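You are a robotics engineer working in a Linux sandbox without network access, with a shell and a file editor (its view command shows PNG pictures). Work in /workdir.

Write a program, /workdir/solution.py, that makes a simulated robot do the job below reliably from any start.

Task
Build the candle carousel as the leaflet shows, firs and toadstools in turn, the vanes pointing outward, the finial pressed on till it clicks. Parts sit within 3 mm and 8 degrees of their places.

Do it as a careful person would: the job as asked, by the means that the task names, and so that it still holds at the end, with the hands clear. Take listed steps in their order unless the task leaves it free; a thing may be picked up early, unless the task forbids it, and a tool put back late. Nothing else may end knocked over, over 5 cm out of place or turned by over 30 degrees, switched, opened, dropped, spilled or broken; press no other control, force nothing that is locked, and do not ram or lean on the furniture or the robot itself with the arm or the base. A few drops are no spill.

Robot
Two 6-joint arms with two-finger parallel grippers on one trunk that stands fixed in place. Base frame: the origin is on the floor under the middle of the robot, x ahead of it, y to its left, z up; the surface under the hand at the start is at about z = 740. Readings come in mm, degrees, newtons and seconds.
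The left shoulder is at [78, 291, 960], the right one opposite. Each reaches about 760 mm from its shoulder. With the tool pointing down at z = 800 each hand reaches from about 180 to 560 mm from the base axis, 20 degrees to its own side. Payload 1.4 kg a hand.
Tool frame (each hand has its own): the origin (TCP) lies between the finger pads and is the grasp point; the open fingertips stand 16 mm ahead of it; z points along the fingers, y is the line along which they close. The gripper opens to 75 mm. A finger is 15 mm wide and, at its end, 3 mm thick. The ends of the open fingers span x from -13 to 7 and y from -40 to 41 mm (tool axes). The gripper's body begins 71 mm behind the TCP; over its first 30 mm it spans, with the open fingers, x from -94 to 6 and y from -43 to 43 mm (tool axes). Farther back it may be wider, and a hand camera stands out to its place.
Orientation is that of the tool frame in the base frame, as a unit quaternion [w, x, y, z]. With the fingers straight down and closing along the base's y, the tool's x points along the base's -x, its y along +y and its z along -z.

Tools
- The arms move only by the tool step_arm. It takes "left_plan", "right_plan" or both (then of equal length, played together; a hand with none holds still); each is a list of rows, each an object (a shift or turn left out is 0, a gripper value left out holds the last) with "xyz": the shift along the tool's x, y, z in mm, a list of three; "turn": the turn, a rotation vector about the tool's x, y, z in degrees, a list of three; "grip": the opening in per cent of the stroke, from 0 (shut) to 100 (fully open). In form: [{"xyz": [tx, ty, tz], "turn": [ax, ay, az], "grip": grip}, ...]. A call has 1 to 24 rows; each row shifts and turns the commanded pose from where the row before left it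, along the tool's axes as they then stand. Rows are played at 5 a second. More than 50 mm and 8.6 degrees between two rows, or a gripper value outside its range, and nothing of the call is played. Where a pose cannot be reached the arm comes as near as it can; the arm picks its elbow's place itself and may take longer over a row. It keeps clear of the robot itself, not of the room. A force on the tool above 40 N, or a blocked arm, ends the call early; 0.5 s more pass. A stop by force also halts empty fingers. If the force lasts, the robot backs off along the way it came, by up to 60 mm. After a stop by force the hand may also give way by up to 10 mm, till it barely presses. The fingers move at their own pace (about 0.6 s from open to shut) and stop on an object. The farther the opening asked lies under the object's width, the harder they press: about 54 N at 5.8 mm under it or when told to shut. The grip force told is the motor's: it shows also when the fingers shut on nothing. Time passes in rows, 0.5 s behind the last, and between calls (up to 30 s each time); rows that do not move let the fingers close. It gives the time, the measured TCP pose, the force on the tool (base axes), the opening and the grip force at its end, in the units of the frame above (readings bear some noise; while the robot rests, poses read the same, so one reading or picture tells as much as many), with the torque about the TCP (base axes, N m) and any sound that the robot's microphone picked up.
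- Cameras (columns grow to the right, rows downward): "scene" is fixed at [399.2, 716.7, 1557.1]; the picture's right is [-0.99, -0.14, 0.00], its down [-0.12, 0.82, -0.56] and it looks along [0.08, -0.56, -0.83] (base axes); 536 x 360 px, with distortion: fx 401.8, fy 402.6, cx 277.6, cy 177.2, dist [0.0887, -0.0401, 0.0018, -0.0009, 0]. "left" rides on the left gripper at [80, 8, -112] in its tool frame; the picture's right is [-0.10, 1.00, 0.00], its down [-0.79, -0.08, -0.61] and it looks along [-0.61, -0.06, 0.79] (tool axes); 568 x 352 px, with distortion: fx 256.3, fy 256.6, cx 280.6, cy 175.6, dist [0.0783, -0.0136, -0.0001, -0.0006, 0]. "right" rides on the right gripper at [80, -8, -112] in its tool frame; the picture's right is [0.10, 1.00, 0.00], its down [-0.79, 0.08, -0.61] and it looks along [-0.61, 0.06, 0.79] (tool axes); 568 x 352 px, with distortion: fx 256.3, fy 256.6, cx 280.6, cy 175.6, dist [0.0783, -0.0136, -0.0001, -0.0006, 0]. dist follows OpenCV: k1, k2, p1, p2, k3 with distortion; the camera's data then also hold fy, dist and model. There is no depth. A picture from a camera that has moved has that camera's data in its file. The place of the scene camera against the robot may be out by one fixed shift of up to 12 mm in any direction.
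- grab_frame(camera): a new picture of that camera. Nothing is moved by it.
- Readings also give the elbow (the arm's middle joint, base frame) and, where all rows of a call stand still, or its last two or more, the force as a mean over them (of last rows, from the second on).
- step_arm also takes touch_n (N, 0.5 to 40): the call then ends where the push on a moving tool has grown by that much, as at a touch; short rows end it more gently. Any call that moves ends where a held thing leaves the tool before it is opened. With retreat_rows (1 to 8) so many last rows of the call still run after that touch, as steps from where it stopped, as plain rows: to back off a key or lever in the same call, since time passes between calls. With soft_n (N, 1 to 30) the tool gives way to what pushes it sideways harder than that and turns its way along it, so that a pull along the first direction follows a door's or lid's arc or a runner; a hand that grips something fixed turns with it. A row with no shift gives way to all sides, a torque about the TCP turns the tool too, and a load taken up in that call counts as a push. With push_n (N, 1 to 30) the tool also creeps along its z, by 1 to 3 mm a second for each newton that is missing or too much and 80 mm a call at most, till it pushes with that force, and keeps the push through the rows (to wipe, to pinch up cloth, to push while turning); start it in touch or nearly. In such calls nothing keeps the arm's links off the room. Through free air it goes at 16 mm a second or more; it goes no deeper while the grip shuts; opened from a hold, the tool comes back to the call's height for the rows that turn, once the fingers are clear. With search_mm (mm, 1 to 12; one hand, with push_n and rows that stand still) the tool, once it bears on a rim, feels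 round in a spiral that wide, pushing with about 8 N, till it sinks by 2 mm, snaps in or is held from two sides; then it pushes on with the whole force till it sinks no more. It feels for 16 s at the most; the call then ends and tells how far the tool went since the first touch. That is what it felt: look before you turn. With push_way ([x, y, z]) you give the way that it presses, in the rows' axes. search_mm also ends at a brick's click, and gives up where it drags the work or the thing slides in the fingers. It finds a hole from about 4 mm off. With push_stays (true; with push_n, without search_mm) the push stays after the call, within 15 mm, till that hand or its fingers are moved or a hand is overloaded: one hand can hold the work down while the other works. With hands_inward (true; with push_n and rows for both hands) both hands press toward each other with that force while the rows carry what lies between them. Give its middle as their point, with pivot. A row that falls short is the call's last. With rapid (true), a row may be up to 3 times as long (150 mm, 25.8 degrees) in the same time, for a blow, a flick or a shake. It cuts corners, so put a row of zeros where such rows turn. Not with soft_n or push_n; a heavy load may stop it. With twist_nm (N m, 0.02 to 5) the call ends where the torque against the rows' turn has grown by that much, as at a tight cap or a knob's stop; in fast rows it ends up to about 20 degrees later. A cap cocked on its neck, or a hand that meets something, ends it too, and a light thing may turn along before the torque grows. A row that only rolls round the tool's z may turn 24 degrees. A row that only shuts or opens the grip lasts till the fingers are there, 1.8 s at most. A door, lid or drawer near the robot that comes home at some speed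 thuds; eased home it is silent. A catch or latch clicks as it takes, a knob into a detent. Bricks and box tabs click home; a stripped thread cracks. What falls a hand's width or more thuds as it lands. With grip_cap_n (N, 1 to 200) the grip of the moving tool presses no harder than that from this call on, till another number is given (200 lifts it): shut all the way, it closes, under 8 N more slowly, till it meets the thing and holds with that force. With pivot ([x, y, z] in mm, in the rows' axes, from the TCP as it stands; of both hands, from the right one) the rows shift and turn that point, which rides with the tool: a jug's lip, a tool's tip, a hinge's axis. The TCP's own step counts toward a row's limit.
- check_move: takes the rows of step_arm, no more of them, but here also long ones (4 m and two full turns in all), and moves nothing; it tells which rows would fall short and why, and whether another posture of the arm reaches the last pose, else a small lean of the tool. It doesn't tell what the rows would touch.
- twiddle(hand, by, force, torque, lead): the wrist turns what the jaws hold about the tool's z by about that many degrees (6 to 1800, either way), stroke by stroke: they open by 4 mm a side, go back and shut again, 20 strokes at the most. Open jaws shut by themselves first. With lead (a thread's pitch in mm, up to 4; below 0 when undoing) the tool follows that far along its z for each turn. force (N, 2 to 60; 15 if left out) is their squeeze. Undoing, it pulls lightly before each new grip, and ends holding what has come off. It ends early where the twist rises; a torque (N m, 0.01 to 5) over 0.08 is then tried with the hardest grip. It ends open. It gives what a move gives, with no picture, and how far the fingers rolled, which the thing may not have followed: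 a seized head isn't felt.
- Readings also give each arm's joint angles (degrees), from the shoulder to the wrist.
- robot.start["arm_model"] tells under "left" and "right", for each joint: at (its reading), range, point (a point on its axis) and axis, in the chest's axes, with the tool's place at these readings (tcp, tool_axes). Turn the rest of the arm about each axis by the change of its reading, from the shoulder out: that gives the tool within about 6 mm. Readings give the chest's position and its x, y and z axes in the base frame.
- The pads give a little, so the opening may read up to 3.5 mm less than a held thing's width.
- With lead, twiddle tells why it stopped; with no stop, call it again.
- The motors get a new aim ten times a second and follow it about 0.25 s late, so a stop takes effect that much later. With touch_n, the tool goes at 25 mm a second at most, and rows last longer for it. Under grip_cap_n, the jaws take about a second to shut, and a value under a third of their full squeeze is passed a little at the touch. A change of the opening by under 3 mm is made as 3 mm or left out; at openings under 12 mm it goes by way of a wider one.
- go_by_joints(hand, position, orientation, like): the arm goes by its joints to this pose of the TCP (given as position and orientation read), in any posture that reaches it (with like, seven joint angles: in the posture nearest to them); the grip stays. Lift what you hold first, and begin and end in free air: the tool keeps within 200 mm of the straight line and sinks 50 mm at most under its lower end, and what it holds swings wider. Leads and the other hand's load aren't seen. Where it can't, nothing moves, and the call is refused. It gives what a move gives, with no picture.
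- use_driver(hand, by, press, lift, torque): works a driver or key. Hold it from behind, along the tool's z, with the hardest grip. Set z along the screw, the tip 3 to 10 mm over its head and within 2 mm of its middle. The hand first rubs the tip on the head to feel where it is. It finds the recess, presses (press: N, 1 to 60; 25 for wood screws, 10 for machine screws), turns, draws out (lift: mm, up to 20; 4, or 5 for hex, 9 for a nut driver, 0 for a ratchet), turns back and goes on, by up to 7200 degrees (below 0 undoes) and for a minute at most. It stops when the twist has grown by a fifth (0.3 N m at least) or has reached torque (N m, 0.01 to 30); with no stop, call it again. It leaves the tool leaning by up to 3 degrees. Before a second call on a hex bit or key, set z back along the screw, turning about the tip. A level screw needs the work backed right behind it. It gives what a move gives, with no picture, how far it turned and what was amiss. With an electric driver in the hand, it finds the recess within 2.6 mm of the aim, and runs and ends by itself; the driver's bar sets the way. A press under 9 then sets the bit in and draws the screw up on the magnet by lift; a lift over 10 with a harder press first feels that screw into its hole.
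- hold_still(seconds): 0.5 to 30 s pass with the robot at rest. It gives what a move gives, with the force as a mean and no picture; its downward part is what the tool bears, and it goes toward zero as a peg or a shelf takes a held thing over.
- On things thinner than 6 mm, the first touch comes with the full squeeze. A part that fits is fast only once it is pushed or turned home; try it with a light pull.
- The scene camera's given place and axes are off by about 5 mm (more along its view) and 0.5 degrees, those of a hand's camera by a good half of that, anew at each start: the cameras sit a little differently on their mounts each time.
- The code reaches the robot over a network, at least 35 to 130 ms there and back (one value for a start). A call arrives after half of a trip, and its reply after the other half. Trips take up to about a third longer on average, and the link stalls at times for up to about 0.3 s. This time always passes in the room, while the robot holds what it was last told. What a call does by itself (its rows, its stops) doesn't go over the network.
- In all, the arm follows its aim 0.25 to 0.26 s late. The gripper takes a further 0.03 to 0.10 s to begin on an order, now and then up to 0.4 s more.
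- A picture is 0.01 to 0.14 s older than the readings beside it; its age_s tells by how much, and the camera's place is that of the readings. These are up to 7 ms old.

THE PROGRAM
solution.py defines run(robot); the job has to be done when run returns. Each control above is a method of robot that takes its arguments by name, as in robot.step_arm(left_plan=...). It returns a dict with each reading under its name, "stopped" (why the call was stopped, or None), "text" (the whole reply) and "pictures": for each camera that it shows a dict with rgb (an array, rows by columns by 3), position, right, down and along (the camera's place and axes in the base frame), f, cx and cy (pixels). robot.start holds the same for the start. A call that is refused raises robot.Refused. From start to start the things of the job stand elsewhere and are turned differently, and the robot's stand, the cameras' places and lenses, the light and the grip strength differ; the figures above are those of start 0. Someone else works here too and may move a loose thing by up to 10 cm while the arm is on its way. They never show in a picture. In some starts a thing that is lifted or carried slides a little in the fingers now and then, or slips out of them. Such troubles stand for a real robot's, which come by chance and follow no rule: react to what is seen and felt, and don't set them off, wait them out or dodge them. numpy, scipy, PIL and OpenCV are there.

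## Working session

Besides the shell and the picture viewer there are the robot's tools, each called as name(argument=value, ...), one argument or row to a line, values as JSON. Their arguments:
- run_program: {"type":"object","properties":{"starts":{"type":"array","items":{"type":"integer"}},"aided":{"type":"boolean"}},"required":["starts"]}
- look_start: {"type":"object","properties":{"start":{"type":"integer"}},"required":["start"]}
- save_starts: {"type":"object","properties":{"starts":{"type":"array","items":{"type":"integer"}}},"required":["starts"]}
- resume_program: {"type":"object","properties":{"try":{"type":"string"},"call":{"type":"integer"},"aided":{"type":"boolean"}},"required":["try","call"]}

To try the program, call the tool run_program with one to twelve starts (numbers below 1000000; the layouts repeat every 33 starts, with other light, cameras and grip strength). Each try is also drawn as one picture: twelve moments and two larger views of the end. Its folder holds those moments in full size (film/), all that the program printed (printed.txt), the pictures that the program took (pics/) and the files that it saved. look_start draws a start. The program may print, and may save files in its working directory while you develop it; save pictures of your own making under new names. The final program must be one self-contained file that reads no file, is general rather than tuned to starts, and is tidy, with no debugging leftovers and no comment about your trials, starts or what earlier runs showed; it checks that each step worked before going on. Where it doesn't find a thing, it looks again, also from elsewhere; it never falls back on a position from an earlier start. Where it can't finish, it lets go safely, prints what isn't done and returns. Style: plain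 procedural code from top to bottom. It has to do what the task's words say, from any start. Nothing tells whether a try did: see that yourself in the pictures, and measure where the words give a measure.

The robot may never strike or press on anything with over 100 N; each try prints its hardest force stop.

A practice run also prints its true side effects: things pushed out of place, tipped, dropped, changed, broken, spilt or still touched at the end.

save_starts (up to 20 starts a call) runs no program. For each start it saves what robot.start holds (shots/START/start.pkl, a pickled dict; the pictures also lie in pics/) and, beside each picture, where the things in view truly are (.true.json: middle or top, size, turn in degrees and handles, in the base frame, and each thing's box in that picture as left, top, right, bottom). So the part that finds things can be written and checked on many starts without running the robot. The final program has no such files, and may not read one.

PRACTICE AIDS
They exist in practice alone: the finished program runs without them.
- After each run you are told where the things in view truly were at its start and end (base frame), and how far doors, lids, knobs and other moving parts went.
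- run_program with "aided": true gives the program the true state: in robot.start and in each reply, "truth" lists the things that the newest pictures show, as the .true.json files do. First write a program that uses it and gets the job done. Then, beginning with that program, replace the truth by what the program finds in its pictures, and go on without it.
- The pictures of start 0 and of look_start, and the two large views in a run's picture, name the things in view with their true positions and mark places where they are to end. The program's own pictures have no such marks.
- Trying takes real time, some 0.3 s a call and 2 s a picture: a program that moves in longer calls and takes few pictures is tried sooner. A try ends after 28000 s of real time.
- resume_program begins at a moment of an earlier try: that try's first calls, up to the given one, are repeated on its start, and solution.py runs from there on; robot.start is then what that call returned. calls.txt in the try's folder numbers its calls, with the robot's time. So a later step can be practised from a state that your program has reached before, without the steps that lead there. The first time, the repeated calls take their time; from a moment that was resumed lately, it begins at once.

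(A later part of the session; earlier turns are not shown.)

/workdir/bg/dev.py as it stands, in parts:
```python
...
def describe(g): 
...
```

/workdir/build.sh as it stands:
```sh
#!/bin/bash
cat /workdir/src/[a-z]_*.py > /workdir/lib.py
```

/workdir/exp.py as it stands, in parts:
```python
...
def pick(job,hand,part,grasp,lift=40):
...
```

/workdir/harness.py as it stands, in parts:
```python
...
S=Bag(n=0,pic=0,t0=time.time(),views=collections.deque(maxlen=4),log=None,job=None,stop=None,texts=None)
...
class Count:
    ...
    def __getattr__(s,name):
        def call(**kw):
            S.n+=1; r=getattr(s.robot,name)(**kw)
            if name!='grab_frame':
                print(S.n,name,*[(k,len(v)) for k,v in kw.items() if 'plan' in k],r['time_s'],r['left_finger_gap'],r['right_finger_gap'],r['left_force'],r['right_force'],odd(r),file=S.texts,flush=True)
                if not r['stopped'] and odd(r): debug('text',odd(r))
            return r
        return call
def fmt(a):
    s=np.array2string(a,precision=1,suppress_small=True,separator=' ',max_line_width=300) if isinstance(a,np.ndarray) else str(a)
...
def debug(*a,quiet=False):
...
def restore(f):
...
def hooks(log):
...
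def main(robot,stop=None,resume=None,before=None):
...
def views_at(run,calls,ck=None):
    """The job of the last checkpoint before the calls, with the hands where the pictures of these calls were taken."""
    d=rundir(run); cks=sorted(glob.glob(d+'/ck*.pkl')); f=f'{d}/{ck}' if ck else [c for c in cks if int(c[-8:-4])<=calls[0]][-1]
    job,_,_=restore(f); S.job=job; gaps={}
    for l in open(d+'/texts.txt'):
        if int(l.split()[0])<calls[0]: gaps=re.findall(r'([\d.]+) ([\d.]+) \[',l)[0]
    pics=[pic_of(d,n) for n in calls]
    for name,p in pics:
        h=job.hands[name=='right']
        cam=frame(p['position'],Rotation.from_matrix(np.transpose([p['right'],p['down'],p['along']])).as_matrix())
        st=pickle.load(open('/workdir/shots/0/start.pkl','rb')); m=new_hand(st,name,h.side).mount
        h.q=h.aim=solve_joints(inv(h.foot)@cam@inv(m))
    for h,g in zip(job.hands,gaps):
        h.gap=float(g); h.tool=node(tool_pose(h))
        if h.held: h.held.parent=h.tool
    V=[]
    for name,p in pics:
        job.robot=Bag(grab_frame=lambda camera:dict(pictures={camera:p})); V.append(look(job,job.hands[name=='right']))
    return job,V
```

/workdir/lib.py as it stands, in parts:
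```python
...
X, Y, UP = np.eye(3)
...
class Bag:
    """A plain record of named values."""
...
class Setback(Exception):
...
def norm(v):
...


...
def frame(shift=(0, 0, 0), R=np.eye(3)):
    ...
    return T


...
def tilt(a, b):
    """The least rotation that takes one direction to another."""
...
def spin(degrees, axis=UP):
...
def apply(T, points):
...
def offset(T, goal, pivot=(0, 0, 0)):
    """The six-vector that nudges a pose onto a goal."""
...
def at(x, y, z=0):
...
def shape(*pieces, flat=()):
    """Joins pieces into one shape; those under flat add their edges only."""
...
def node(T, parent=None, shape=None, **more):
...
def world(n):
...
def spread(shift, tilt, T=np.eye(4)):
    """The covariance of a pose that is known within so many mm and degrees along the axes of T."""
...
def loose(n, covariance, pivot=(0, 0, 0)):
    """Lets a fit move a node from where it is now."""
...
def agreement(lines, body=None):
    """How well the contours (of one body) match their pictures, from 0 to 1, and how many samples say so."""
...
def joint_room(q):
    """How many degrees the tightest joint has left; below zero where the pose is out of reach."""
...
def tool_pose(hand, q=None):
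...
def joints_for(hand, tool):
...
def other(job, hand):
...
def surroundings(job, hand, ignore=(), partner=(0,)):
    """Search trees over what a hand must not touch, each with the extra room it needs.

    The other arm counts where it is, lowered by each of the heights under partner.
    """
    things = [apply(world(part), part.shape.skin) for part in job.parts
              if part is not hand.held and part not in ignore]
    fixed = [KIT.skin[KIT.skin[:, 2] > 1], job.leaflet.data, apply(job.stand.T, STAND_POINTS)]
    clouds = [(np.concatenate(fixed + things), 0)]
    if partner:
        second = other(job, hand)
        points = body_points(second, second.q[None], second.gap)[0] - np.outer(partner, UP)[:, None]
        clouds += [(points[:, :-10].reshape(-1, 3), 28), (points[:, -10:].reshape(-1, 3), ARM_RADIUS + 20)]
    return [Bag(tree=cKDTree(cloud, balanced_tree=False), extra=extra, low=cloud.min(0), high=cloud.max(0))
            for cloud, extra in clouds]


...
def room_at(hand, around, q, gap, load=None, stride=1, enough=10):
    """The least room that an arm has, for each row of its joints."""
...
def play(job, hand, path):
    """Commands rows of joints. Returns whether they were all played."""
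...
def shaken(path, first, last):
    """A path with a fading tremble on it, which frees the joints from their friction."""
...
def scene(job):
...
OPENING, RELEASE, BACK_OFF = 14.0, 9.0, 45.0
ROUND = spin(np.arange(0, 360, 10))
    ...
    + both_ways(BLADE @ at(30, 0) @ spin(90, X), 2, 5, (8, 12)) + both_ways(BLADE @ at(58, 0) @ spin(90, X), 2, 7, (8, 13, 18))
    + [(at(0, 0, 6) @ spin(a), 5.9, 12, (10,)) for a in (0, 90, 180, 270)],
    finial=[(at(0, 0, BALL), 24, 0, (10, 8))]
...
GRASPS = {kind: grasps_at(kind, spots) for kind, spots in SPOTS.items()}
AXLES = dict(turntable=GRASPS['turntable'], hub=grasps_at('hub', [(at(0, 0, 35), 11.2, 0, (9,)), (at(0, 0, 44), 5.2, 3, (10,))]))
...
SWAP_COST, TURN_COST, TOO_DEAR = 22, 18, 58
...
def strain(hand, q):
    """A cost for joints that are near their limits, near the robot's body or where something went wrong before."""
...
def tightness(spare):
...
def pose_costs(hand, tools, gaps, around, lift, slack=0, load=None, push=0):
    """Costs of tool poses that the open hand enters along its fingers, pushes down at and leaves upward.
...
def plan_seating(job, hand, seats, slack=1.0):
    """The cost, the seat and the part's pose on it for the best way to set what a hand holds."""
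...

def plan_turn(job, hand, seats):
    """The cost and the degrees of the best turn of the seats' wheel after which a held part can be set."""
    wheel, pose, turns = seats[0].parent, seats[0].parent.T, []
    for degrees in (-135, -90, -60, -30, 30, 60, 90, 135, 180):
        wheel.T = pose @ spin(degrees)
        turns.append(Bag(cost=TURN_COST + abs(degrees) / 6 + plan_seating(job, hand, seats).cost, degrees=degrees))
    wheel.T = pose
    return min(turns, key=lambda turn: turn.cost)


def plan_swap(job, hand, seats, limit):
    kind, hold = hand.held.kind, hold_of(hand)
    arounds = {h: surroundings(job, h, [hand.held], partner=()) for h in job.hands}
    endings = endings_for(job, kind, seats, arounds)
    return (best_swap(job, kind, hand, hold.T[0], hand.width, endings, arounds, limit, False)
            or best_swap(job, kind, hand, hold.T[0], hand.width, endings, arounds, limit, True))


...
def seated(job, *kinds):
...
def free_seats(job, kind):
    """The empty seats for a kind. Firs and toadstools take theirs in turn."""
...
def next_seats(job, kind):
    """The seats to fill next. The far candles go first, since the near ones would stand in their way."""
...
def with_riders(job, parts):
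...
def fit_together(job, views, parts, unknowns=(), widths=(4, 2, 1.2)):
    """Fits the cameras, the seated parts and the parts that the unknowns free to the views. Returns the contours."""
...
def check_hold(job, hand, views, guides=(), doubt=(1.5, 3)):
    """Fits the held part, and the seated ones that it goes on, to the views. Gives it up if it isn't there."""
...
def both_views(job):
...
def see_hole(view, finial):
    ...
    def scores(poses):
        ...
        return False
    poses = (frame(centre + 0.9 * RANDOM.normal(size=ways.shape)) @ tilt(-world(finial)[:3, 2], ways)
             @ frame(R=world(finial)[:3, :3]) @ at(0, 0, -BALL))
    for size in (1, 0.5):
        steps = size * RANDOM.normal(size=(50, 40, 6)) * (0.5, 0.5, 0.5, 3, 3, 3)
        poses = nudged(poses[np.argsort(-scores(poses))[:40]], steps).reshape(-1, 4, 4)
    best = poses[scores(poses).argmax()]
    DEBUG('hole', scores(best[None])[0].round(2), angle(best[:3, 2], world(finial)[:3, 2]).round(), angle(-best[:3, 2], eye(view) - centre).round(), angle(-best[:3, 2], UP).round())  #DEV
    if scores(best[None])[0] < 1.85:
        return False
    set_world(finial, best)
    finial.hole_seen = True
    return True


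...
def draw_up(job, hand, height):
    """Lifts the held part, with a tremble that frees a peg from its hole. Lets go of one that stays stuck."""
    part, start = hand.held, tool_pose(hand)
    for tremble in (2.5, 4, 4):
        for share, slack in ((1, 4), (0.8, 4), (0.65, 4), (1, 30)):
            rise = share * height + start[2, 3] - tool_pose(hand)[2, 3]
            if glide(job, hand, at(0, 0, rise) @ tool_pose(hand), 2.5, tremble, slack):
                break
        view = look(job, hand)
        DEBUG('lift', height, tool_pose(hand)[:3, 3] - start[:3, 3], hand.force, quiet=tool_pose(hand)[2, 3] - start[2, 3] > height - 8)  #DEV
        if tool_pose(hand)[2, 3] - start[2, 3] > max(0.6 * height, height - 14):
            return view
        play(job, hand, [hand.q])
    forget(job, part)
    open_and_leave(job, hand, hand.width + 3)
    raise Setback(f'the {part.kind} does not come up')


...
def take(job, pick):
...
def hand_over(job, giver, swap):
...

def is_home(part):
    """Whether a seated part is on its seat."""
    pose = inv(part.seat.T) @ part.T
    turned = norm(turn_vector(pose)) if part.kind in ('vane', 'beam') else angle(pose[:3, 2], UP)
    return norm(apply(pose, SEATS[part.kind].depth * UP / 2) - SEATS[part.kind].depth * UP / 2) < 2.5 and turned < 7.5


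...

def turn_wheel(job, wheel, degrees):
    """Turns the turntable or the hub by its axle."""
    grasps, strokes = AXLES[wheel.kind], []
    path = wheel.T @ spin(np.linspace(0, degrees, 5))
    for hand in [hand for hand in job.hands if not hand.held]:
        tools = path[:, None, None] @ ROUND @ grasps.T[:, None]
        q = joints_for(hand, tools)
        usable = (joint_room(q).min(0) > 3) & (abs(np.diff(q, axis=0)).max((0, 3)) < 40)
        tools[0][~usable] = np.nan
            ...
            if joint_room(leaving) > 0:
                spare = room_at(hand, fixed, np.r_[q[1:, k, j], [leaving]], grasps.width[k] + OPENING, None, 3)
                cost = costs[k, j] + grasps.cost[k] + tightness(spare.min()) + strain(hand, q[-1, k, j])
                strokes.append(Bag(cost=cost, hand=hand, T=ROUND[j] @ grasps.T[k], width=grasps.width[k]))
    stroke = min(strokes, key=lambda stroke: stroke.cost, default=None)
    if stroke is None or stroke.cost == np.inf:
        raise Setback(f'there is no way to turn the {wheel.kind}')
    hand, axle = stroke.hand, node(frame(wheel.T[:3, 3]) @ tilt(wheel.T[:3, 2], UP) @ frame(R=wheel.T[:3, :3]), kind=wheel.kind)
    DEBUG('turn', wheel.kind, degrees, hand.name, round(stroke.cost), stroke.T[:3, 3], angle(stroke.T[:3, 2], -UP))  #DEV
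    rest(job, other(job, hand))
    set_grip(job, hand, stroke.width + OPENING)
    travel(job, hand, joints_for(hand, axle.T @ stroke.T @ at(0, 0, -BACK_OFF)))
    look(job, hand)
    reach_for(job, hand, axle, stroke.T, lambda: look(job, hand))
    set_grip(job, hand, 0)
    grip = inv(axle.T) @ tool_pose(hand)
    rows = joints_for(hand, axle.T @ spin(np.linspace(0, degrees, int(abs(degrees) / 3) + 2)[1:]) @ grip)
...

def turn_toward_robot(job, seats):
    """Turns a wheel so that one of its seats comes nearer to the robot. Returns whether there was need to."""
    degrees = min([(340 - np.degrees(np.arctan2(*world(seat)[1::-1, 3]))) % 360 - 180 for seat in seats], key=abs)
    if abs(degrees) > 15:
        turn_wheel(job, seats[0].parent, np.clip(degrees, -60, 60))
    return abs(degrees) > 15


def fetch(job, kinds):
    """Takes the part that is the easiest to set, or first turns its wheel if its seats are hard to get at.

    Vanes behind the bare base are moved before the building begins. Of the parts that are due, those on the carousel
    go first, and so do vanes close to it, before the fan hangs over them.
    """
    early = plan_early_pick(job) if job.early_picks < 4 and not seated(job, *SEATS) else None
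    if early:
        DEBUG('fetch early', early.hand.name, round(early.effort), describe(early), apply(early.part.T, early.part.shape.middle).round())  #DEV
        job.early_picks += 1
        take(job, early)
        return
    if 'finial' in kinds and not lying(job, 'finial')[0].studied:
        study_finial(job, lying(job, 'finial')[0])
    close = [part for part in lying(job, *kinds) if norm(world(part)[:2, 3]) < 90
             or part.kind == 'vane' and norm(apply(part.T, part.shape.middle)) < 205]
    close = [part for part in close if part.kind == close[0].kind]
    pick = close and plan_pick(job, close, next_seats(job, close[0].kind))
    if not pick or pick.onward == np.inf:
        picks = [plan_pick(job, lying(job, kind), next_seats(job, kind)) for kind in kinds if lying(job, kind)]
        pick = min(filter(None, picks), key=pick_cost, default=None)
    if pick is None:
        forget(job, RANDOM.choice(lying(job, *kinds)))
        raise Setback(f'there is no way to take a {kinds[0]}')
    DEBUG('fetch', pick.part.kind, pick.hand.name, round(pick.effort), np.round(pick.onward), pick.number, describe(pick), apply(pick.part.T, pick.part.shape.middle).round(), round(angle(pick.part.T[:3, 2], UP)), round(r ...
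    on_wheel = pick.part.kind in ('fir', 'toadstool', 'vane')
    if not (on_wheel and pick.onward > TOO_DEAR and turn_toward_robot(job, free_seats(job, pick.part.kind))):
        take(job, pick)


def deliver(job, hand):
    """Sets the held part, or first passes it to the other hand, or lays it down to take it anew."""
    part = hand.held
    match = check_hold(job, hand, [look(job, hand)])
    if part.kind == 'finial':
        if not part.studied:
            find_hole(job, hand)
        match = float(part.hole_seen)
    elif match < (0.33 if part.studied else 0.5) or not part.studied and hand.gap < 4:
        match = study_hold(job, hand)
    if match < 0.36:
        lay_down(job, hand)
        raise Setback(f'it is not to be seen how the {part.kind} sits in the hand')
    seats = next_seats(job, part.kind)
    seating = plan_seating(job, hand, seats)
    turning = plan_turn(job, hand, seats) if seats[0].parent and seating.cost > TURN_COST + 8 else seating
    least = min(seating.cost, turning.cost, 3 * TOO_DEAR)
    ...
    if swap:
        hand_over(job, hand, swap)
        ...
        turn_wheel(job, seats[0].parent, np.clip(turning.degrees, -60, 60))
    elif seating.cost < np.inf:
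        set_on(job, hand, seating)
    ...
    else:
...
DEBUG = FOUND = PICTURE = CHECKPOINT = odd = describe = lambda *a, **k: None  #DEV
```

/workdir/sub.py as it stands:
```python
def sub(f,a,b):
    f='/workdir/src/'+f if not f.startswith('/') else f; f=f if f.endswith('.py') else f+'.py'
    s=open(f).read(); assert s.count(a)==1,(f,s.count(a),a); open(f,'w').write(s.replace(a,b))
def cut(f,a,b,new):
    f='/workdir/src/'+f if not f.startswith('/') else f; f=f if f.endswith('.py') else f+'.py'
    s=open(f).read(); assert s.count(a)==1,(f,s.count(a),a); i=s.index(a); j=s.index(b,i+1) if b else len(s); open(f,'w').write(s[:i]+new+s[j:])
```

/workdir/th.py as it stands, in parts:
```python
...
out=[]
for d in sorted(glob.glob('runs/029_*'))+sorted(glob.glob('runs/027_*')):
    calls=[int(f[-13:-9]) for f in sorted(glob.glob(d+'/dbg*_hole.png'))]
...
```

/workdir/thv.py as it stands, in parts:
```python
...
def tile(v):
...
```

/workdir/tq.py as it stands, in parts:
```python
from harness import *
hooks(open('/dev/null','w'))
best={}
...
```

```bash
cd /workdir; cat > e.py <<'E'
from sub import *
sub('e_move','''    The other arm counts where it is, lowered by each of the heights under partner.
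    """
    things = [apply(world(part), part.shape.skin) for part in job.parts
              if part is not hand.held and part not in ignore]
''','''    The other arm counts where it is, lowered by each of the heights under partner; with none, it and its load don't.
    """
    second = other(job, hand)
    ignore = [*ignore, hand.held, None if partner else second.held]
    things = [apply(world(part), part.shape.skin) for part in job.parts if part not in ignore]
''')
sub('e_move','''        second = other(job, hand)
        points = body''','''        points = body''')
sub('h_plan','surroundings(job, h, [hand.held], partner=())','surroundings(job, h, partner=())')
sub('h_plan',"5.9, 12, (10,))","5.9, 12, (12.5,))")
cut('h_plan','def plan_turn(','def plan_swap(','''def plan_stroke(job, wheel, degrees):
    """The free hand and the grasp on a wheel's axle that best turn it so far, or a part of the way. None if none do."""
    grasps = AXLES[wheel.kind]
    for most in (60, 30, 15):
        strokes, step = [], np.clip(degrees, -most, most)
        for hand in [hand for hand in job.hands if not hand.held]:
            tools = (wheel.T @ spin(np.linspace(0, step, 5)))[:, None, None] @ ROUND @ grasps.T[:, None]
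            q, gaps = joints_for(hand, tools), grasps.width + OPENING
            usable = (joint_room(q).min(0) > 3) & (abs(np.diff(q, axis=0)).max((0, 3)) < 40)
            tools[0][~usable] = np.nan
            costs = pose_costs(hand, tools[0], gaps, surroundings(job, hand, [wheel], partner=()), 0)
            fixed = surroundings(job, hand, with_riders(job, [wheel]), partner=())
            for k, j in zip(*np.nonzero(np.isfinite(costs))):
                leaving = joints_for(hand, tools[-1, k, j] @ at(0, 0, -BACK_OFF))
                if joint_room(leaving) > 0:
                    spare = room_at(hand, fixed, np.r_[q[1:, k, j], [leaving]], gaps[k], None, 3).min()
                    cost = costs[k, j] + grasps.cost[k] + tightness(spare) + strain(hand, q[-1, k, j])
                    strokes.append(Bag(cost=cost, wheel=wheel, degrees=step, hand=hand, T=ROUND[j] @ grasps.T[k],
                                       width=grasps.width[k]))
        if any(stroke.cost < np.inf for stroke in strokes):
            return min(strokes, key=lambda stroke: stroke.cost)
    return None


def plan_turn(job, hand, seats, limit):
    """The first stroke of the best turn of the seats' wheel after which a held part can be set, or None."""
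    wheel, pose, costs = seats[0].parent, seats[0].parent.T, {}
    for degrees in (-135, -90, -60, -30, 30, 60, 90, 135, 180):
        wheel.T = pose @ spin(degrees)
        costs[degrees] = TURN_COST + abs(degrees) / 6 + plan_seating(job, hand, seats).cost
    wheel.T = pose
    for degrees in sorted(costs, key=costs.get):
        stroke = plan_stroke(job, wheel, degrees) if costs[degrees] < limit else None
        if stroke:
            stroke.cost = costs[degrees]
            return stroke
    return None


''')
cut('j_steps','def turn_wheel(','    DEBUG(\'turn\'','''def turn_wheel(job, stroke):
    """Turns the turntable or the hub by its axle."""
    hand, wheel, degrees = stroke.hand, stroke.wheel, stroke.degrees
    axle = node(frame(wheel.T[:3, 3]) @ tilt(wheel.T[:3, 2], UP) @ frame(R=wheel.T[:3, :3]), kind=wheel.kind)
''')
cut('k_run','def turn_toward_robot(','def fetch(','''def stroke_toward_robot(job, seats):
    """A stroke that turns a wheel so that one of its seats comes nearer to the robot, or None."""
    degrees = min([(340 - np.degrees(np.arctan2(*world(seat)[1::-1, 3]))) % 360 - 180 for seat in seats], key=abs)
    return plan_stroke(job, seats[0].parent, degrees) if abs(degrees) > 15 else None


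''')
sub('k_run','''    on_wheel = pick.part.kind in ('fir', 'toadstool', 'vane')
    if not (on_wheel and pick.onward > TOO_DEAR and turn_toward_robot(job, free_seats(job, pick.part.kind))):
        take(job, pick)
''','''    awkward = pick.part.kind in ('fir', 'toadstool', 'vane') and pick.onward > TOO_DEAR
    stroke = stroke_toward_robot(job, free_seats(job, pick.part.kind)) if awkward else None
    if stroke:
        turn_wheel(job, stroke)
    else:
        take(job, pick)
''')
cut('k_run','    turning = plan_turn(','    elif seating.cost < np.inf:','''    least = min(seating.cost, 3 * TOO_DEAR)
    stroke = plan_turn(job, hand, seats, least) if seats[0].parent and least > TURN_COST + 8 else None
    least = stroke.cost if stroke else least
    swap = plan_swap(job, hand, seats, least) if least > SWAP_COST + 10 else None
    DEBUG('deliver', part.kind, hand.name, round(seating.cost, 1), stroke and round(stroke.cost, 1), swap and (round(swap.cost), describe(swap)))  #DEV
    if swap:
        hand_over(job, hand, swap)
    elif stroke:
        turn_wheel(job, stroke)
''')
sub('j_steps','''def is_home(part):''','''def draw_upright(job, hand, guides):
    """Draws the carousel upright by the held finial, as the push may leave it leaning."""
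    for gain in (1, 0.8, 0.6, 0.5):
        check_hold(job, hand, both_views(job), guides, (0.7, 1))
        lean = world(hand.held)[:3, 3] * (1, 1, 0)
        DEBUG('lean', lean, hand.force)  #DEV
        if norm(lean) < 1.2:
            return
        aim = hand.aim + gain * (joints_for(hand, frame(-lean) @ tool_pose(hand)) - hand.q)
        play(job, hand, shaken(np.tile(aim, (12, 1)), 3, 0))


def is_home(part):''')
sub('j_steps','''        raise
    play(job, hand, [hand.q])
''','''        raise
    if part.kind == 'finial':
        draw_upright(job, hand, guides)
    play(job, hand, [hand.q])
''')
sub('i_track',"if scores(best[None])[0] < 1.85:","if scores(best[None])[0] < 1.88:")
E
python3 e.py && ./build.sh && python3 - <<'E'
import re
s=open('/workdir/harness.py').read()
s=s.replace("""            return r
        return call
def fmt""","""            if r.get('truth'): lean(r['truth'])
            return r
        return call
def lean(truth):
    c=[t['centre'] for t in truth if t['name']=='small candle']
    if len(c)==4 and np.ptp(c,axis=0)[:2].min()>90 and np.ptp(c,axis=0)[2]<3: S.centre=np.mean(c,0)*(1,1,0)+(0,0,749)
    if getattr(S,'centre',None) is None: return
    t=' '.join(f"{t['name'].split()[-1][:3]}{fmt(t['centre']-S.centre)}/{t['tilt']}" for t in truth if t['name'].split()[-1] in ('turntable','pillar','beam','hub','finial') and norm((t['centre']-S.centre)[:2])<80)
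    if t!=getattr(S,'lean',None) and 'bea' in t: S.lean=t; debug('TRUE',t,quiet=True)
def fmt""")
open('/workdir/harness.py','w').write(s)
E
cat > solution.py <<'E'
import sys; sys.path.insert(0,'/workdir')
import harness
def run(robot): harness.main(robot,resume='/workdir/runs/030_start194/ck1260.pkl')
E
cat > t.py <<'E'
from harness import *
hooks(sys.stdout)
job,n,_=restore('runs/030_start172/ck1066.pkl'); S.job=job
h=job.hands[0]
t=plan_turn(job,h,next_seats(job,'vane'),170); print(t.cost,t.degrees,t.hand.name)
print(len(GRASPS['vane'].T),(GRASPS['vane'].width==5.9).sum())
E
python3 t.py; sed -n 1258,1262p runs/030_start194/calls.txt
```

```text
26.837457115371055 -30 right
482 71
1258 2411.5 s grab_frame
1259 2411.6 s grab_frame
1260 2416.7 s step_arm
1261 2416.8 s grab_frame
1262 2416.9 s grab_frame
```

resume_program(
  try="030_start194",
  call=1260,
  aided=true,
)

```text
start 194: the program ran to its end; ended at 2544 s after 68 calls; force stops 0; side effects: none; picture: runs/031_start194/film.png
truly, at the start (base frame, mm): spindle turntable middle [550.0, 146.0, 824.0], turned -107.0 degrees; fir figure middle [456.0, 339.0, 776.0], turned 135.0 degrees; toadstool figure middle [395.0, 198.0, 769.0], turned 131.0 degrees; fir figure middle [467.0, 250.0, 776.0], turned -18.0 degrees; toadstool figure middle [283.0, 86.0, 769.0], turned -147.0 degrees; turned pillar middle [524.0, 319.0, 810.0], turned -90.0 degrees; turned pillar middle [524.0, 263.0, 810.0], turned -90.0 degrees; top beam middle [325.0, 324.0, 753.0], turned 134.0 degrees; small candle middle [324.0, 41.0, 780.0], turned -90.0 degrees; small candle middle [324.0, -9.0, 780.0], turned -90.0 degrees; small candle middle [324.0, -59.0, 780.0], turned -90.0 degrees; small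 candle middle [324.0, -109.0, 780.0], turned -90.0 degrees; fan hub middle [313.0, -211.0, 773.0], turned 153.0 degrees; fan vane middle [424.0, -234.0, 764.0], turned -90.0 degrees; fan vane middle [490.0, -234.0, 764.0], turned -90.0 degrees; fan vane middle [607.0, -236.0, 755.0], turned -64.0 degrees
truly, at the end (base frame, mm): spindle turntable middle [485.0, -34.0, 832.0], turned -122.0 degrees; fir figure middle [494.0, -66.0, 811.0], turned -117.0 degrees; toadstool figure middle [454.0, -42.0, 802.0], turned 136.0 degrees; fir figure middle [479.0, -2.0, 810.0], turned -75.0 degrees; turned pillar middle [486.0, 34.0, 814.0], turned -121.0 degrees; turned pillar middle [486.0, -102.0, 814.0], turned -100.0 degrees; top beam middle [485.0, -34.0, 867.0], turned 90.0 degrees; small candle middle [434.0, 19.0, 798.0], turned -100.0 degrees; small candle middle [434.0, -89.0, 798.0], turned -89.0 degrees; small candle middle [542.0, -88.0, 798.0], turned -109.0 degrees; small candle middle [542.0, 19.0, 798.0], turned -114.0 degrees; fan hub middle [482.0, -33.0, 911.0], turned -177.0 degrees; fan vane middle [454.0, -89.0, 910.0], turned -116.0 degrees; fan vane middle [516.0, -86.0, 915.0], turned -57.0 degrees; fan vane middle [510.0, 23.0, 912.0], turned 63.0 degrees; fan vane middle [448.0, 19.0, 908.0], turned 123.0 degrees
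The carousel is built.
```

```bash
cd /workdir; cut -c1-200 runs/031_start194/log.txt | grep -v " look "
```

```text
 1260 -- 970s cpu2 149MB 19 seated
. 1261 TRUE tur[0. -0.2 83. ]/0 pil[0. 68.8 65. ]/0 pil[0. -68.2 65. ]/0 bea[0. -0.2 117. ]/180 hub[-1. 0.8 162. ]/2
 1261 hold finial [(0.66)] 38 22.7 1 [-0.3 0.1 0.2 -0.1 -0.1 -0.1]
 1262 hole 1.5 86.0 31.0 145.0
. 1262 route 0.25 False [15. 15.] 1 1 1
. 1263 route 0.25 False [15. 15.] 1 1 1
 1266 hold finial [(0.67), (0.69)] 95 22.7 1 [-1.2 -0.2 1.4 0.1 0.9 0.1]
 1266 hole 2.29 2.0 5.0 79.0
 1266 deliver finial left 1.4 None None
. 1266 route 0.25 False [15. 15.] 1 1 1
. 1267 route 0.25 False [15. 15.] 1 1 1
. 1269 route 0.25 False [15. 15.] 1 1 1
 1272 hold finial [(0.86), (0.59)] 55 22.7 1 [1.6 0.2 -2.3 0. 0.3 -0.3]
. 1272 spin hub 0.0 [0.64] 0.64
 1272 hold finial [(0.87), (0.56)] 53 22.7 1 [0.1 0. -0.1 0.1 -0.1 -0.1]
. 1275 hold finial [(0.8), (0.67)] 55 22.7 1 [-0. -0. 0. 0. -0.1 0. ]
. 1279 hold finial [(0.88), (0.75)] 54 22.7 1 [0.1 0. -0.1 -0. 0. -0. ]
. 1283 hold finial [(0.86), (0.75)] 54 22.7 1 [-0.1 0. 0. -0. -0. 0. ]
. 1284 TRUE tur[0. -0.2 83. ]/0 pil[0. 68.8 65. ]/0 pil[0. -68.2 65. ]/0 bea[0. -0.2 117. ]/180 hub[0. 0.8 162. ]/1
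. 1286 hold finial [(0.81), (0.74)] 53 22.7 1 [0.1 -0. -0.1 -0. -0. 0. ]
 1286 line_up [-7.1 2.7 -1.6] [1.3 1. 2.8] [-1.2 -1.4 -1.2] [-0.6 0.4 -5.2]
. 1287 TRUE tur[0. 0.8 83. ]/0 pil[0. 68.8 65. ]/0 pil[0. -68.2 65. ]/0 bea[0. -0.2 117. ]/180 hub[-1. 1.8 162. ]/1
. 1289 hold finial [(0.83), (0.71)] 53 22.7 1 [-0.1 -0. 0.2 -0. -0. 0. ]
 1289 entry [-0.7 0.2 -5.2] [3.6 -1.5 1. ]
. 1290 TRUE tur[0. -0.2 83. ]/0 pil[0. 68.8 65. ]/0 pil[0. -68.2 65. ]/0 bea[0. -0.2 117. ]/180 hub[0. 0.8 162. ]/0
. 1291 TRUE tur[0. -0.2 83. ]/0 pil[0. 68.8 65. ]/0 pil[0. -68.2 65. ]/0 bea[0. -0.2 117. ]/180 hub[0. 0.8 162. ]/1
. 1293 hold finial [(0.84), (0.75)] 53 22.7 1 [-0.1 -0. 0.1 -0. -0. 0. ]
 1293 pushed 6 [-0.2 0.4 2.1 -0.3 -0.1 0.5] [-2.9 1.9 -2.4] False [-41. 43. -34. 51. 12. -15.]
. 1294 TRUE tur[0. 0.8 83. ]/0 pil[0. 68.8 65. ]/0 pil[0. -68.2 65. ]/0 bea[0. -0.2 117. ]/180 hub[-1. 0.8 162. ]/2
. 1296 hold finial [(0.81), (0.73)] 53 22.7 1 [-0.1 0. 0.1 -0. -0. -0. ]
 1296 pushed 12 [-0.3 0.4 3.3 -0.3 0.1 0.6] [-3.3 2.4 -1.7] False [-41. 43. -34. 51. 12. -15.]
 1297 text ['heard: snap']
. 1297 TRUE tur[-1. 0.8 83. ]/1 pil[0. 68.8 65. ]/0 pil[0. -68.2 65. ]/0 bea[0. -0.2 118. ]/180 hub[-2. 0.8 162. ]/3
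 1297 clicked 16
. 1299 hold finial [(0.8), (0.71)] 53 22.7 1 [-0.1 -0.1 0.4 0. -0. 0. ]
 1299 lean [-0.6 1.9 0. ] [2.7 -1.9 -0.4]
. 1300 TRUE tur[0. -0.2 83. ]/0 pil[0. 68.8 65. ]/0 pil[0. -68.2 65. ]/0 bea[0. -0.2 117. ]/180 hub[-2. -0.2 162. ]/3
. 1302 hold finial [(0.81), (0.74)] 53 22.7 1 [0.1 -0. -0.2 -0. -0. 0. ]
 1302 lean [-0.9 0.8 0. ] [-1. 1.1 -1. ]
. 1303 TRUE tur[-2. 0.8 83. ]/1 pil[-1. 68.8 65. ]/1 pil[-1. -68.2 65. ]/1 bea[-1. -0.2 118. ]/179 hub[-4. 0.8 162. ]/3
. 1304 TRUE tur[0. -0.2 83. ]/0 pil[0. 68.8 65. ]/0 pil[0. -68.2 65. ]/0 bea[0. -0.2 117. ]/180 hub[-1. 0.8 162. ]/0
. 1305 TRUE tur[-3. 0.8 83. ]/2 pil[-2. 68.8 65. ]/1 pil[-2. -67.2 65. ]/2 bea[-3. 0.8 118. ]/178 hub[-6. 1.8 162. ]/4
 1307 spin hub 51.0 [0.59 0.6 0.6 0.61] 0.4
 1307 left finial 0.75 88 [-0. -0.1 0.2 0.1 -0.1 -0. ] [([-1.35, 2.17, 138.92, 5.89, -1.97, -176.95])]
 1307 -- 1052s cpu12 158MB 20 seated
. 1307 route 0.25 False [15. 15.] 1 1 1
. 1308 route 0.25 False [15. 15.] 1 1 1
. 1310 route 0.25 False [15. 15.] 1 1 1
. 1312 route 0.25 False [15. 15.] 1 1 1
. 1314 route 0.25 False [15. 15.] 1 1 1
. 1316 route 0.25 False [15. 15.] 1 1 1
. 1317 route 0.25 False [15. 15.] 1 1 1
. 1319 route 0.25 False [15. 15.] 1 1 1
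. 1321 route 0.25 False [15. 15.] 1 1 1
. 1323 route 0.25 False [15. 15.] 1 1 1
. 1325 spin turntable 0.0 [0.6] 0.6
. 1325 spin hub 0.0 [0.6] 0.6
 1325 review 8 can 0.88/143 can 0.88/116 can 0.82/135 can 0.79/192 pil 0.70/200 pil 0.65/349 toa 0.72/112 toa 0.71/250 fir 0.68/282 fir 0.58/228 fin 0.65/231 van 0.51/611 van 0.56/669 van 0.63/847 van
. 1325 route 0.25 False [15. 15.] 1 1 1
. 1326 route 0.25 False [15. 15.] 1 1 1
 1328 END 1073s
```

```bash
cd /workdir; cat src/f_look.py | sed -n 1,243p
```

```text
# ---------------------------------------------------------------- looking

def ramp(value, low, high):
    return np.clip((value - low) / (high - low), 0, 1)


def colour_maps(view):
    """How much each pixel looks like each material, from 0 to 255. The mat's colour serves as the neutral grey."""
    r, g, b = cv2.split(np.log(view.image + 4) - np.float32(np.median(view.hand.greys, 0)))
    red = ramp(r - 2 * g + b, 0.08, 0.3) * ramp(r - g, 0.15, 0.35)
    green, gold = ramp(2 * g - r - b, 0.12, 0.35) * (1 - ramp(r - g, 0.05, 0.22)), ramp(g - b, 0.4, 0.75)
    warm, plain, anything = ramp(r - b, 0.08, 0.25), (1 - red) * (1 - green), np.ones_like(r)
    pale = plain * (1 - ramp(r - b, 0.22, 0.38))
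    maps = (warm * plain * (1 - ramp(g - b, 0.5, 0.9)), plain * (1 - warm), red, green,
            plain * (1 - ramp(g - b, 0.1, 0.3)), gold, anything, anything, pale, pale * ramp(g - np.median(g[g > 3.5]), 0, 0.2))
    return np.uint8(255 * np.array(maps))


def mat_colours(job, view):
    """A list with the logarithm of the mat's colour in a view; it is empty where too little of the mat shows."""
    points = block(np.arange(-200, 110, 14), np.arange(-390, 391, 14), 0)
    seen = apply(inv(world(view.camera)), points)
    uv = project(view, seen)
    good = in_picture(view, uv) & (seen[:, 2] > 50)
    good[good] = in_sight(eye(view), points[good], [*view.blockers, job.kit])
    if good.sum() < 100:
        return []
    logs = np.log(sample(view.image, uv[good][None])[0] + 4)
    return [np.median(logs - logs.mean(1, keepdims=True), 0)]


def take_picture(job, hand):
    picture = job.robot.grab_frame(camera=hand.name)['pictures'][hand.name]
    tool, second = hand.tool, other(job, hand)
    return Bag(hand=hand, tool=tool, camera=node(hand.mount, tool), rgb=picture['rgb'], likeness=None, ridges=None, marks=[],
               image=cv2.GaussianBlur(picture['rgb'].astype(np.float32), (0, 0), 0.6),
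               size=np.array(picture['rgb'].shape[1::-1]), focal=np.array([picture['f'], picture.get('fy', picture['f'])]),
               centre=np.array([picture['cx'], picture['cy']]), distortion=np.array(picture.get('dist', np.zeros(5))),
               blockers=[*gripper_nodes(hand, tool, 1.2, BODY), *gripper_nodes(second, second.tool, 3.5), job.stand])


def fit_mount(hand, views):
    """Finds where the camera sits on the gripper from the outlines of the fingers."""
    tool = node(np.eye(4))
    camera = node(hand.mount, tool)
    pairs = []
    for view in views:
        fingers = [node(finger.T, tool, finger.shape) for finger in view.blockers[:2]]
        pairs += [(Bag(**{**vars(view), 'camera': camera, 'blockers': fingers, 'likeness': None}), f) for f in fingers]
    fit(pairs, [loose(camera, spread(3, 0.15))], [], (8, 5, 3, 2, 1.5))
    hand.mount = camera.T


def mat_pattern(cell):
    """The kit as seen from above: 1 for wood, -1 for the mat and 0 where either may be."""
    x, y = np.meshgrid(np.arange(-330, 331, cell), np.arange(-330, 331, cell))
    pattern = np.where((x > MAT_X[0]) & (x < MAT_X[1]) & (abs(y) < 260), -1, 0)
    wood = cKDTree(KIT.skin[KIT.skin[:, 2] > 3, :2]).query(np.dstack([x, y]), distance_upper_bound=cell)[0] < cell
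    return np.where(wood, 2, pattern).astype(np.float32)


def mask_of(view, bodies, width=7):
    mask = np.zeros(view.rgb.shape[:2], np.uint8)
    for body in bodies:
        to_camera = inv(world(view.camera)) @ world(body)
        for solid in body.shape.solids:
            points = apply(to_camera, solid)
            if (points[:, 2] > 5).all():
                cv2.fillConvexPoly(mask, cv2.convexHull(project(view, points).round().astype(np.int32)), 1)
    return cv2.dilate(mask, np.ones((width, width), np.uint8)) > 0


def search_kit(hand, view, cell=6):
    """Finds the kit anywhere in a view, and sets the arm's origin and the view's tool pose by it."""
    red, _, blue = np.moveaxis(view.image, 2, 0)
    warmth = (red - blue) / (red + blue + 20)
    usable = ~mask_of(view, view.blockers[:3]) & (red + blue > 50)
    level = cv2.threshold(np.uint8(np.clip(warmth[usable], -0.2, 0.25) * 500 + 110), 0, 1, cv2.THRESH_OTSU)[0]
    woody = np.clip((warmth * 500 + 110 - level) / 25, -1, 1).astype(np.float32) * usable
    pattern = mat_pattern(cell)
    half = len(pattern) // 2
    xs, ys = np.arange(-100, 1150, cell), np.arange(-700, 800, cell)
    ground = np.dstack([*np.meshgrid(xs, ys), np.full((len(ys), len(xs)), 760)])
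    best = (-np.inf,)
    for tilt in np.transpose(grid((-4, 0, 4), (-4, 0, 4))):
        tool = nudged(hand.foot @ links(hand.q)[-1], np.r_[0, 0, 0, tilt, 0])
        points = apply(inv(tool @ hand.mount), ground)
        uv = project(view, points)
        plan = sample(woody, uv) * (in_picture(view, uv) & (points[..., 2] > 50))
        for yaw in range(-39, 40, 3):
            turned = cv2.warpAffine(pattern, cv2.getRotationMatrix2D((half, half), -yaw, 1), pattern.shape)
            _, score, _, (i, j) = cv2.minMaxLoc(cv2.matchTemplate(plan.astype(np.float32), turned, cv2.TM_CCORR))
            best = max(best, (score, tool, at(xs[i + half], ys[j + half], 749) @ spin(yaw)), key=lambda b: b[0])
    hand.origin, view.tool.T = inv(best[2]) @ hand.foot, inv(best[2]) @ best[1]


def place_stand(job):
    """Places the robot's stand by where the hands truly are when they read a pose in front of it."""
    known = [hand for hand in job.hands if hand.sightings]
    read = np.array([at(300, 250 * hand.side, 880) @ pointing(0, 10) for hand in known])
    true = np.array([tool_pose(hand, solve_joints(inv(hand.foot) @ pose)) for hand, pose in zip(known, read)])
    ahead = np.cross(true[0, :3, 3] - true[1, :3, 3], UP) if len(known) == 2 else known[0].origin[:3, 0]
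    heading = spin(np.degrees(np.arctan2(ahead[1], ahead[0])))
    job.stand.T = frame(true[:, :3, 3].mean(0)) @ heading @ frame(-read[:, :3, 3].mean(0))


def scene(job):
    return [job.kit, *job.parts]


def look(job, hand):
    """Takes a picture and finds from the kit in it where the camera truly was."""
    view = take_picture(job, hand)
    if hand.sightings:
        slopes = error_slopes(hand, hand.q[None])[1][0]
        doubt = slopes @ hand.doubt @ slopes.T + 2 * UNEXPLAINED
    else:
        fit_mount(hand, [view])
        view.camera.T = hand.mount
        search_kit(hand, view)
        doubt = spread(20, 3)
    view.likeness = colour_maps(view)
    prior, fits = view.tool.T, []
    for widening in (1, 6):
        view.tool.T = prior
        unknown = loose(view.tool, widening * doubt)
        widths = [w for w in (18, 12, 8, 5, 3) if w < 7.5 * np.sqrt(widening * np.trace(doubt[3:, 3:]))] + [2, 1.2]
        marks = [part for part in job.parts if part.steady or widening > 1 and all(part is not h.held for h in job.hands)]
        lines, weight = fit([(view, body) for body in (job.kit, *marks)], [unknown], scene(job), widths)
        match, count = agreement(lines)
        fits.append(Bag(match=match * (count > 80), count=count, T=view.tool.T, weight=weight, news=weight - unknown.weight))
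        if match > 0.58 and count > 300:
            break
    best = max(fits, key=lambda fit: (fit.match - 0.3) * np.sqrt(fit.count))
    view.found = best.match > 0.45
    view.tool.T, view.doubt = (best.T, np.linalg.inv(best.weight)) if view.found else (prior, 3 * doubt)
    DEBUG('look', hand.name, [(round(f.match, 2), f.count) for f in fits], offset(prior, view.tool.T), quiet=view.found)  #DEV
    if view.found:
        learn_errors(hand, best.T, best.news)
        place_stand(job)
    if view.found and len(hand.greys) < 12:
        hand.greys += mat_colours(job, view)
    return view


def pointing(heading, pitch, roll=0):
    """The tool's orientation: straight down, pitched forward, and headed so far to the left."""
    return spin(heading) @ spin(180 - np.asarray(pitch, float), Y) @ spin(roll)


def view_poses(hand, target, near, far, count=14000):
    """Many poses in reach from which the camera sees a target clear of its own fingers, and what it then sees."""
    heading, pitch, roll, distance, ahead, across = RANDOM.uniform(
        (-180, -10, -12, near, -0.75, -0.75), (180, 72, 12, far, -0.28, 0.75), (count, 6)).T
    tools = pointing(heading, pitch, roll)
    ways = np.einsum('nij,nj->ni', tools[:, :3, :3], unit(np.c_[ahead, across, np.ones(count)]))
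    tools[:, :3, 3] = target - distance[:, None] * ways - apply(tools, hand.mount[:3, 3])
    q = joints_for(hand, tools)
    good = (joint_room(q) > 2) & ((ahead > -0.42) | (abs(across) > 0.3 + hand.gap / 170))
    good[good] = own_room(q[good]) > 15
    base = apply(inv(tools[good] @ hand.mount), ring(90, 8, BASE_TOP))
    return Bag(q=q[good], ways=ways[good], distance=distance[good], across=abs(across[good]), tools=tools[good],
               base_hidden=(abs(base[..., :2]) > base[..., 2:] * (1.05, 0.65)).any(-1).mean(-1))


def go_and_look(job, hand, poses, cost, points, ignore=(), partner=(0,)):
    """Looks from the cheapest of the poses that is free, can be reached and has the points in sight, or gives None."""
    second = other(job, hand)
    bodies = [job.kit, job.stand, *[part for part in job.parts if part not in ignore],
              *gripper_nodes(second, second.tool, 3)]
    ranks = np.unique(np.geomspace(1, len(cost) + 1, 900).astype(int))[:-1] - 1
    goals = (poses.q[k] for k in np.argsort(cost)[ranks]
             if in_sight(apply(poses.tools[k], hand.mount[:3, 3]), points, bodies).mean() >= 0.7)
    return look(job, hand) if visit(job, hand, goals, partner) else None


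def find_kit(job, hand):
    """Looks over the table from up high until the kit is found."""
    for heading, pitch in ((-25, 20), (-10, 30), (-40, 25), (-25, 8)):
        pose = at(320, 190 * hand.side, 1000) @ pointing(heading * hand.side, pitch)
        follow(job, hand, [solve_joints(inv(hand.foot) @ pose)])
        view = look(job, hand)
        if view.found:
            return [view]
    raise Setback(f'the {hand.name} camera does not find the kit')


def look_at(job, hand, target, swing, near):
    """A slanting view of a place, from so many degrees round from the hand's shoulder, or None."""
    poses = view_poses(hand, target, near, near + 90)
    wanted = apply(spin(swing * hand.side), unit((target - hand.origin[:3, 3]) * (1, 1, 0))) * 0.6 - 0.8 * UP
    cost = angle(poses.ways, wanted) + 0.15 * poses.distance + 30 * poses.across + 99 * (poses.tools[:, 2, 3] < 200)
    there = [part for part in job.parts if norm((world(part)[:3, 3] - target)[:2]) < 90]
    return go_and_look(job, hand, poses, cost, target + ring(30, 6, 35), there)


def look_round(job, place, hand=None):
    """Views of a place, and of the table under it, from several sides."""
    hand = hand or min(job.hands, key=lambda hand: norm(hand.origin[:3, 3] - place) + 999 * bool(hand.held))
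    rest(job, other(job, hand))
    target = np.r_[place[:2], min(0.6 * place[2], 100)]
    views = [look_at(job, hand, target, swing + RANDOM.uniform(-15, 15), 290) for swing in (-70, -25, 25, 70)]
    return [view for view in views if view is not None and view.found]


def look_from(job, hand, part, point, way):
    """A near view of a point of a part, from as nearly the given direction as can be, or None."""
    poses = view_poses(hand, point, 170, 240)
    cost = angle(poses.ways, -way) + 0.2 * poses.distance + 20 * poses.across
    return go_and_look(job, hand, poses, cost, point + ring(4, 4) + 30 * way, [part])


def look_at_part(job, hand, part):
    """A list with a view in which nothing hides a part, if there is one."""
    rest(job, other(job, hand))
    middle = apply(world(part), part.shape.middle)
    poses = view_poses(hand, middle, 200, 340)
    cost = 0.2 * poses.distance + 30 * poses.across + 0.5 * abs(angle(poses.ways, -UP) - 55) + 25 * poses.base_hidden
    view = go_and_look(job, hand, poses, cost, middle + np.r_[ring(6, 4, -8), ring(6, 4, 8)], [part])
    return [view] if view is not None and view.found else []


SURVEY = np.array([(-20, 100, -10), (90, 120, 20), (90, 350, -15), (-40, 370, 25), (-150, 240, 45), (-200, 380, 70),
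                   (-170, 120, 10), (-170, 350, -30), (0, 420, -50), (-60, 230, -45), (-200, 200, -80), (-225, 20, 20)])


def survey(job, hand, scatter):
    """Views that cover this hand's half of the table from several sides."""
    views = [look_at(job, hand, np.array([x, y * hand.side, 0]), swing, 325)
             for x, y, swing in SURVEY + scatter * RANDOM.normal(size=SURVEY.shape)]
    rest(job, hand)
    return [view for view in views if view is not None and view.found]


def new_job(robot):
    job = Bag(robot=robot, kit=node(np.eye(4), shape=KIT), parts=[], last_seen=None, surveys=0, setbacks=0, early_picks=0,
              clicked=False, unsure=False, stand=node(at(-480, -70, -749), shape=STAND, doubt=6),
              leaflet=leaflet_on(block(170, (-380, 380), TABLE_Z), X),
              hands=[new_hand(robot.start, 'left', 1), new_hand(robot.start, 'right', -1)])
    record(job, robot.start)
    return job
```

```bash
cd /workdir; cat > t.py <<'E'
from harness import *
hooks(open('/dev/null','w'))
for run in sorted(glob.glob('runs/029_*')+glob.glob('runs/030_*')):
    L=open(run+'/log.txt').read().split('\n')
    if not any('left finial' in l for l in L): continue
    last=[l for l in L if ' review ' in l][-1]; n=int(last.split()[0])
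    ck=sorted(glob.glob(run+'/ck*.pkl'))[-1]; a=int(ck[-8:-4])
    calls=[int(l.split()[0]) for l in open(run+'/calls.txt') if 'grab_frame' in l and a<int(l.split()[0])<=n]
    V=[]
    try:
        for c in calls:
            job,v=views_at(run,[c]); V+=v
    except Exception as e: print(run,repr(e)); continue
    V=[v for v in V if v.found]
    if not seated(job,'finial'): continue
    for v in V: v.blockers=v.blockers[:3]
    beam,hub=seated(job,'beam')[0],seated(job,'hub')[0]
    out=[]
    for sub in (V,V[:4],V[4:]):
        T=beam.T
        lines=fit([(v,beam) for v in sub],[loose(beam,spread((3,3,1),2))],scene(job),(5,3,2,1.2))[0]
        out.append((offset(beam.seat.T,beam.T)[:3].round(1),round(agreement(lines)[0],2))); beam.T=T
    fit_together(job,V,with_riders(job,[hub]))
    print(run,len(V),*[f'{o} {m}' for o,m in out],'ball',apply(world(seated(job,'finial')[0]),BALL*UP).round(1))
E
time python3 t.py
```

```text
runs/029_start134 8 [ 1.1  0.  -0.1] 0.69 [ 1.1  0.  -0.1] 0.79 [ 1.2  0.1 -0.1] 0.63 ball [  0.8  -0.  187.3]
runs/029_start135 7 [ 0.7 -0.3  0.3] 0.68 [ 1.2 -0.3 -0. ] 0.65 [ 0.1 -0.4  0.5] 0.71 ball [  1.6   0.4 187.4]
runs/029_start140 8 [ 0.4 -0.   0.4] 0.82 [ 0.1 -0.   0.8] 0.79 [0.6 0.  0.3] 0.84 ball [ -0.2  -0.3 187.6]
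runs/029_start157 8 [ 0.2 -0.3  0.4] 0.79 [ 0.  -0.3  0.6] 0.78 [ 0.1 -0.3  0.5] 0.8 ball [  0.7   0.5 187.6]
runs/029_start163 8 [ 0.8 -0.   0.2] 0.75 [1.1 0.1 0.1] 0.71 [ 0.8 -0.1  0.2] 0.78 ball [  1.7  -0.2 187.4]
runs/030_start168 8 [ 0.4  0.  -0. ] 0.75 [ 1.   0.  -0.7] 0.68 [ 0.5  0.1 -0.1] 0.84 ball [ -0.2  -0.  187.3]
runs/030_start173 8 [0.9 0.4 0.2] 0.74 [0.9 0.4 0.4] 0.71 [1.2 0.3 0.1] 0.78 ball [  1.2   2.2 187.4]
runs/030_start177 8 [ 0.8 -0.1  0.2] 0.79 [ 0.8 -0.1  0.3] 0.73 [ 0.7 -0.1  0.2] 0.83 ball [ -0.6  -0.1 187.5]
runs/030_start181 8 [0.6 0.3 0.2] 0.75 [0.4 0.6 0.5] 0.74 [0.5 0.2 0.3] 0.77 ball [  2.4   0.7 187.5]
runs/030_start190 8 [ 0.6 -0.2  0.5] 0.75 [ 1.  -0.1  0.3] 0.68 [ 0.4 -0.2  0.6] 0.83 ball [  0.3  -1.2 187.5]
runs/030_start194 8 [-0.7  0.6  1. ] 0.74 [-0.5  0.6  0.8] 0.8 [-1.1  0.4  1.6] 0.68 ball [ -4.    3.7 187.9]
real	0m26.063s
user	0m25.318s
sys	0m0.267s
```

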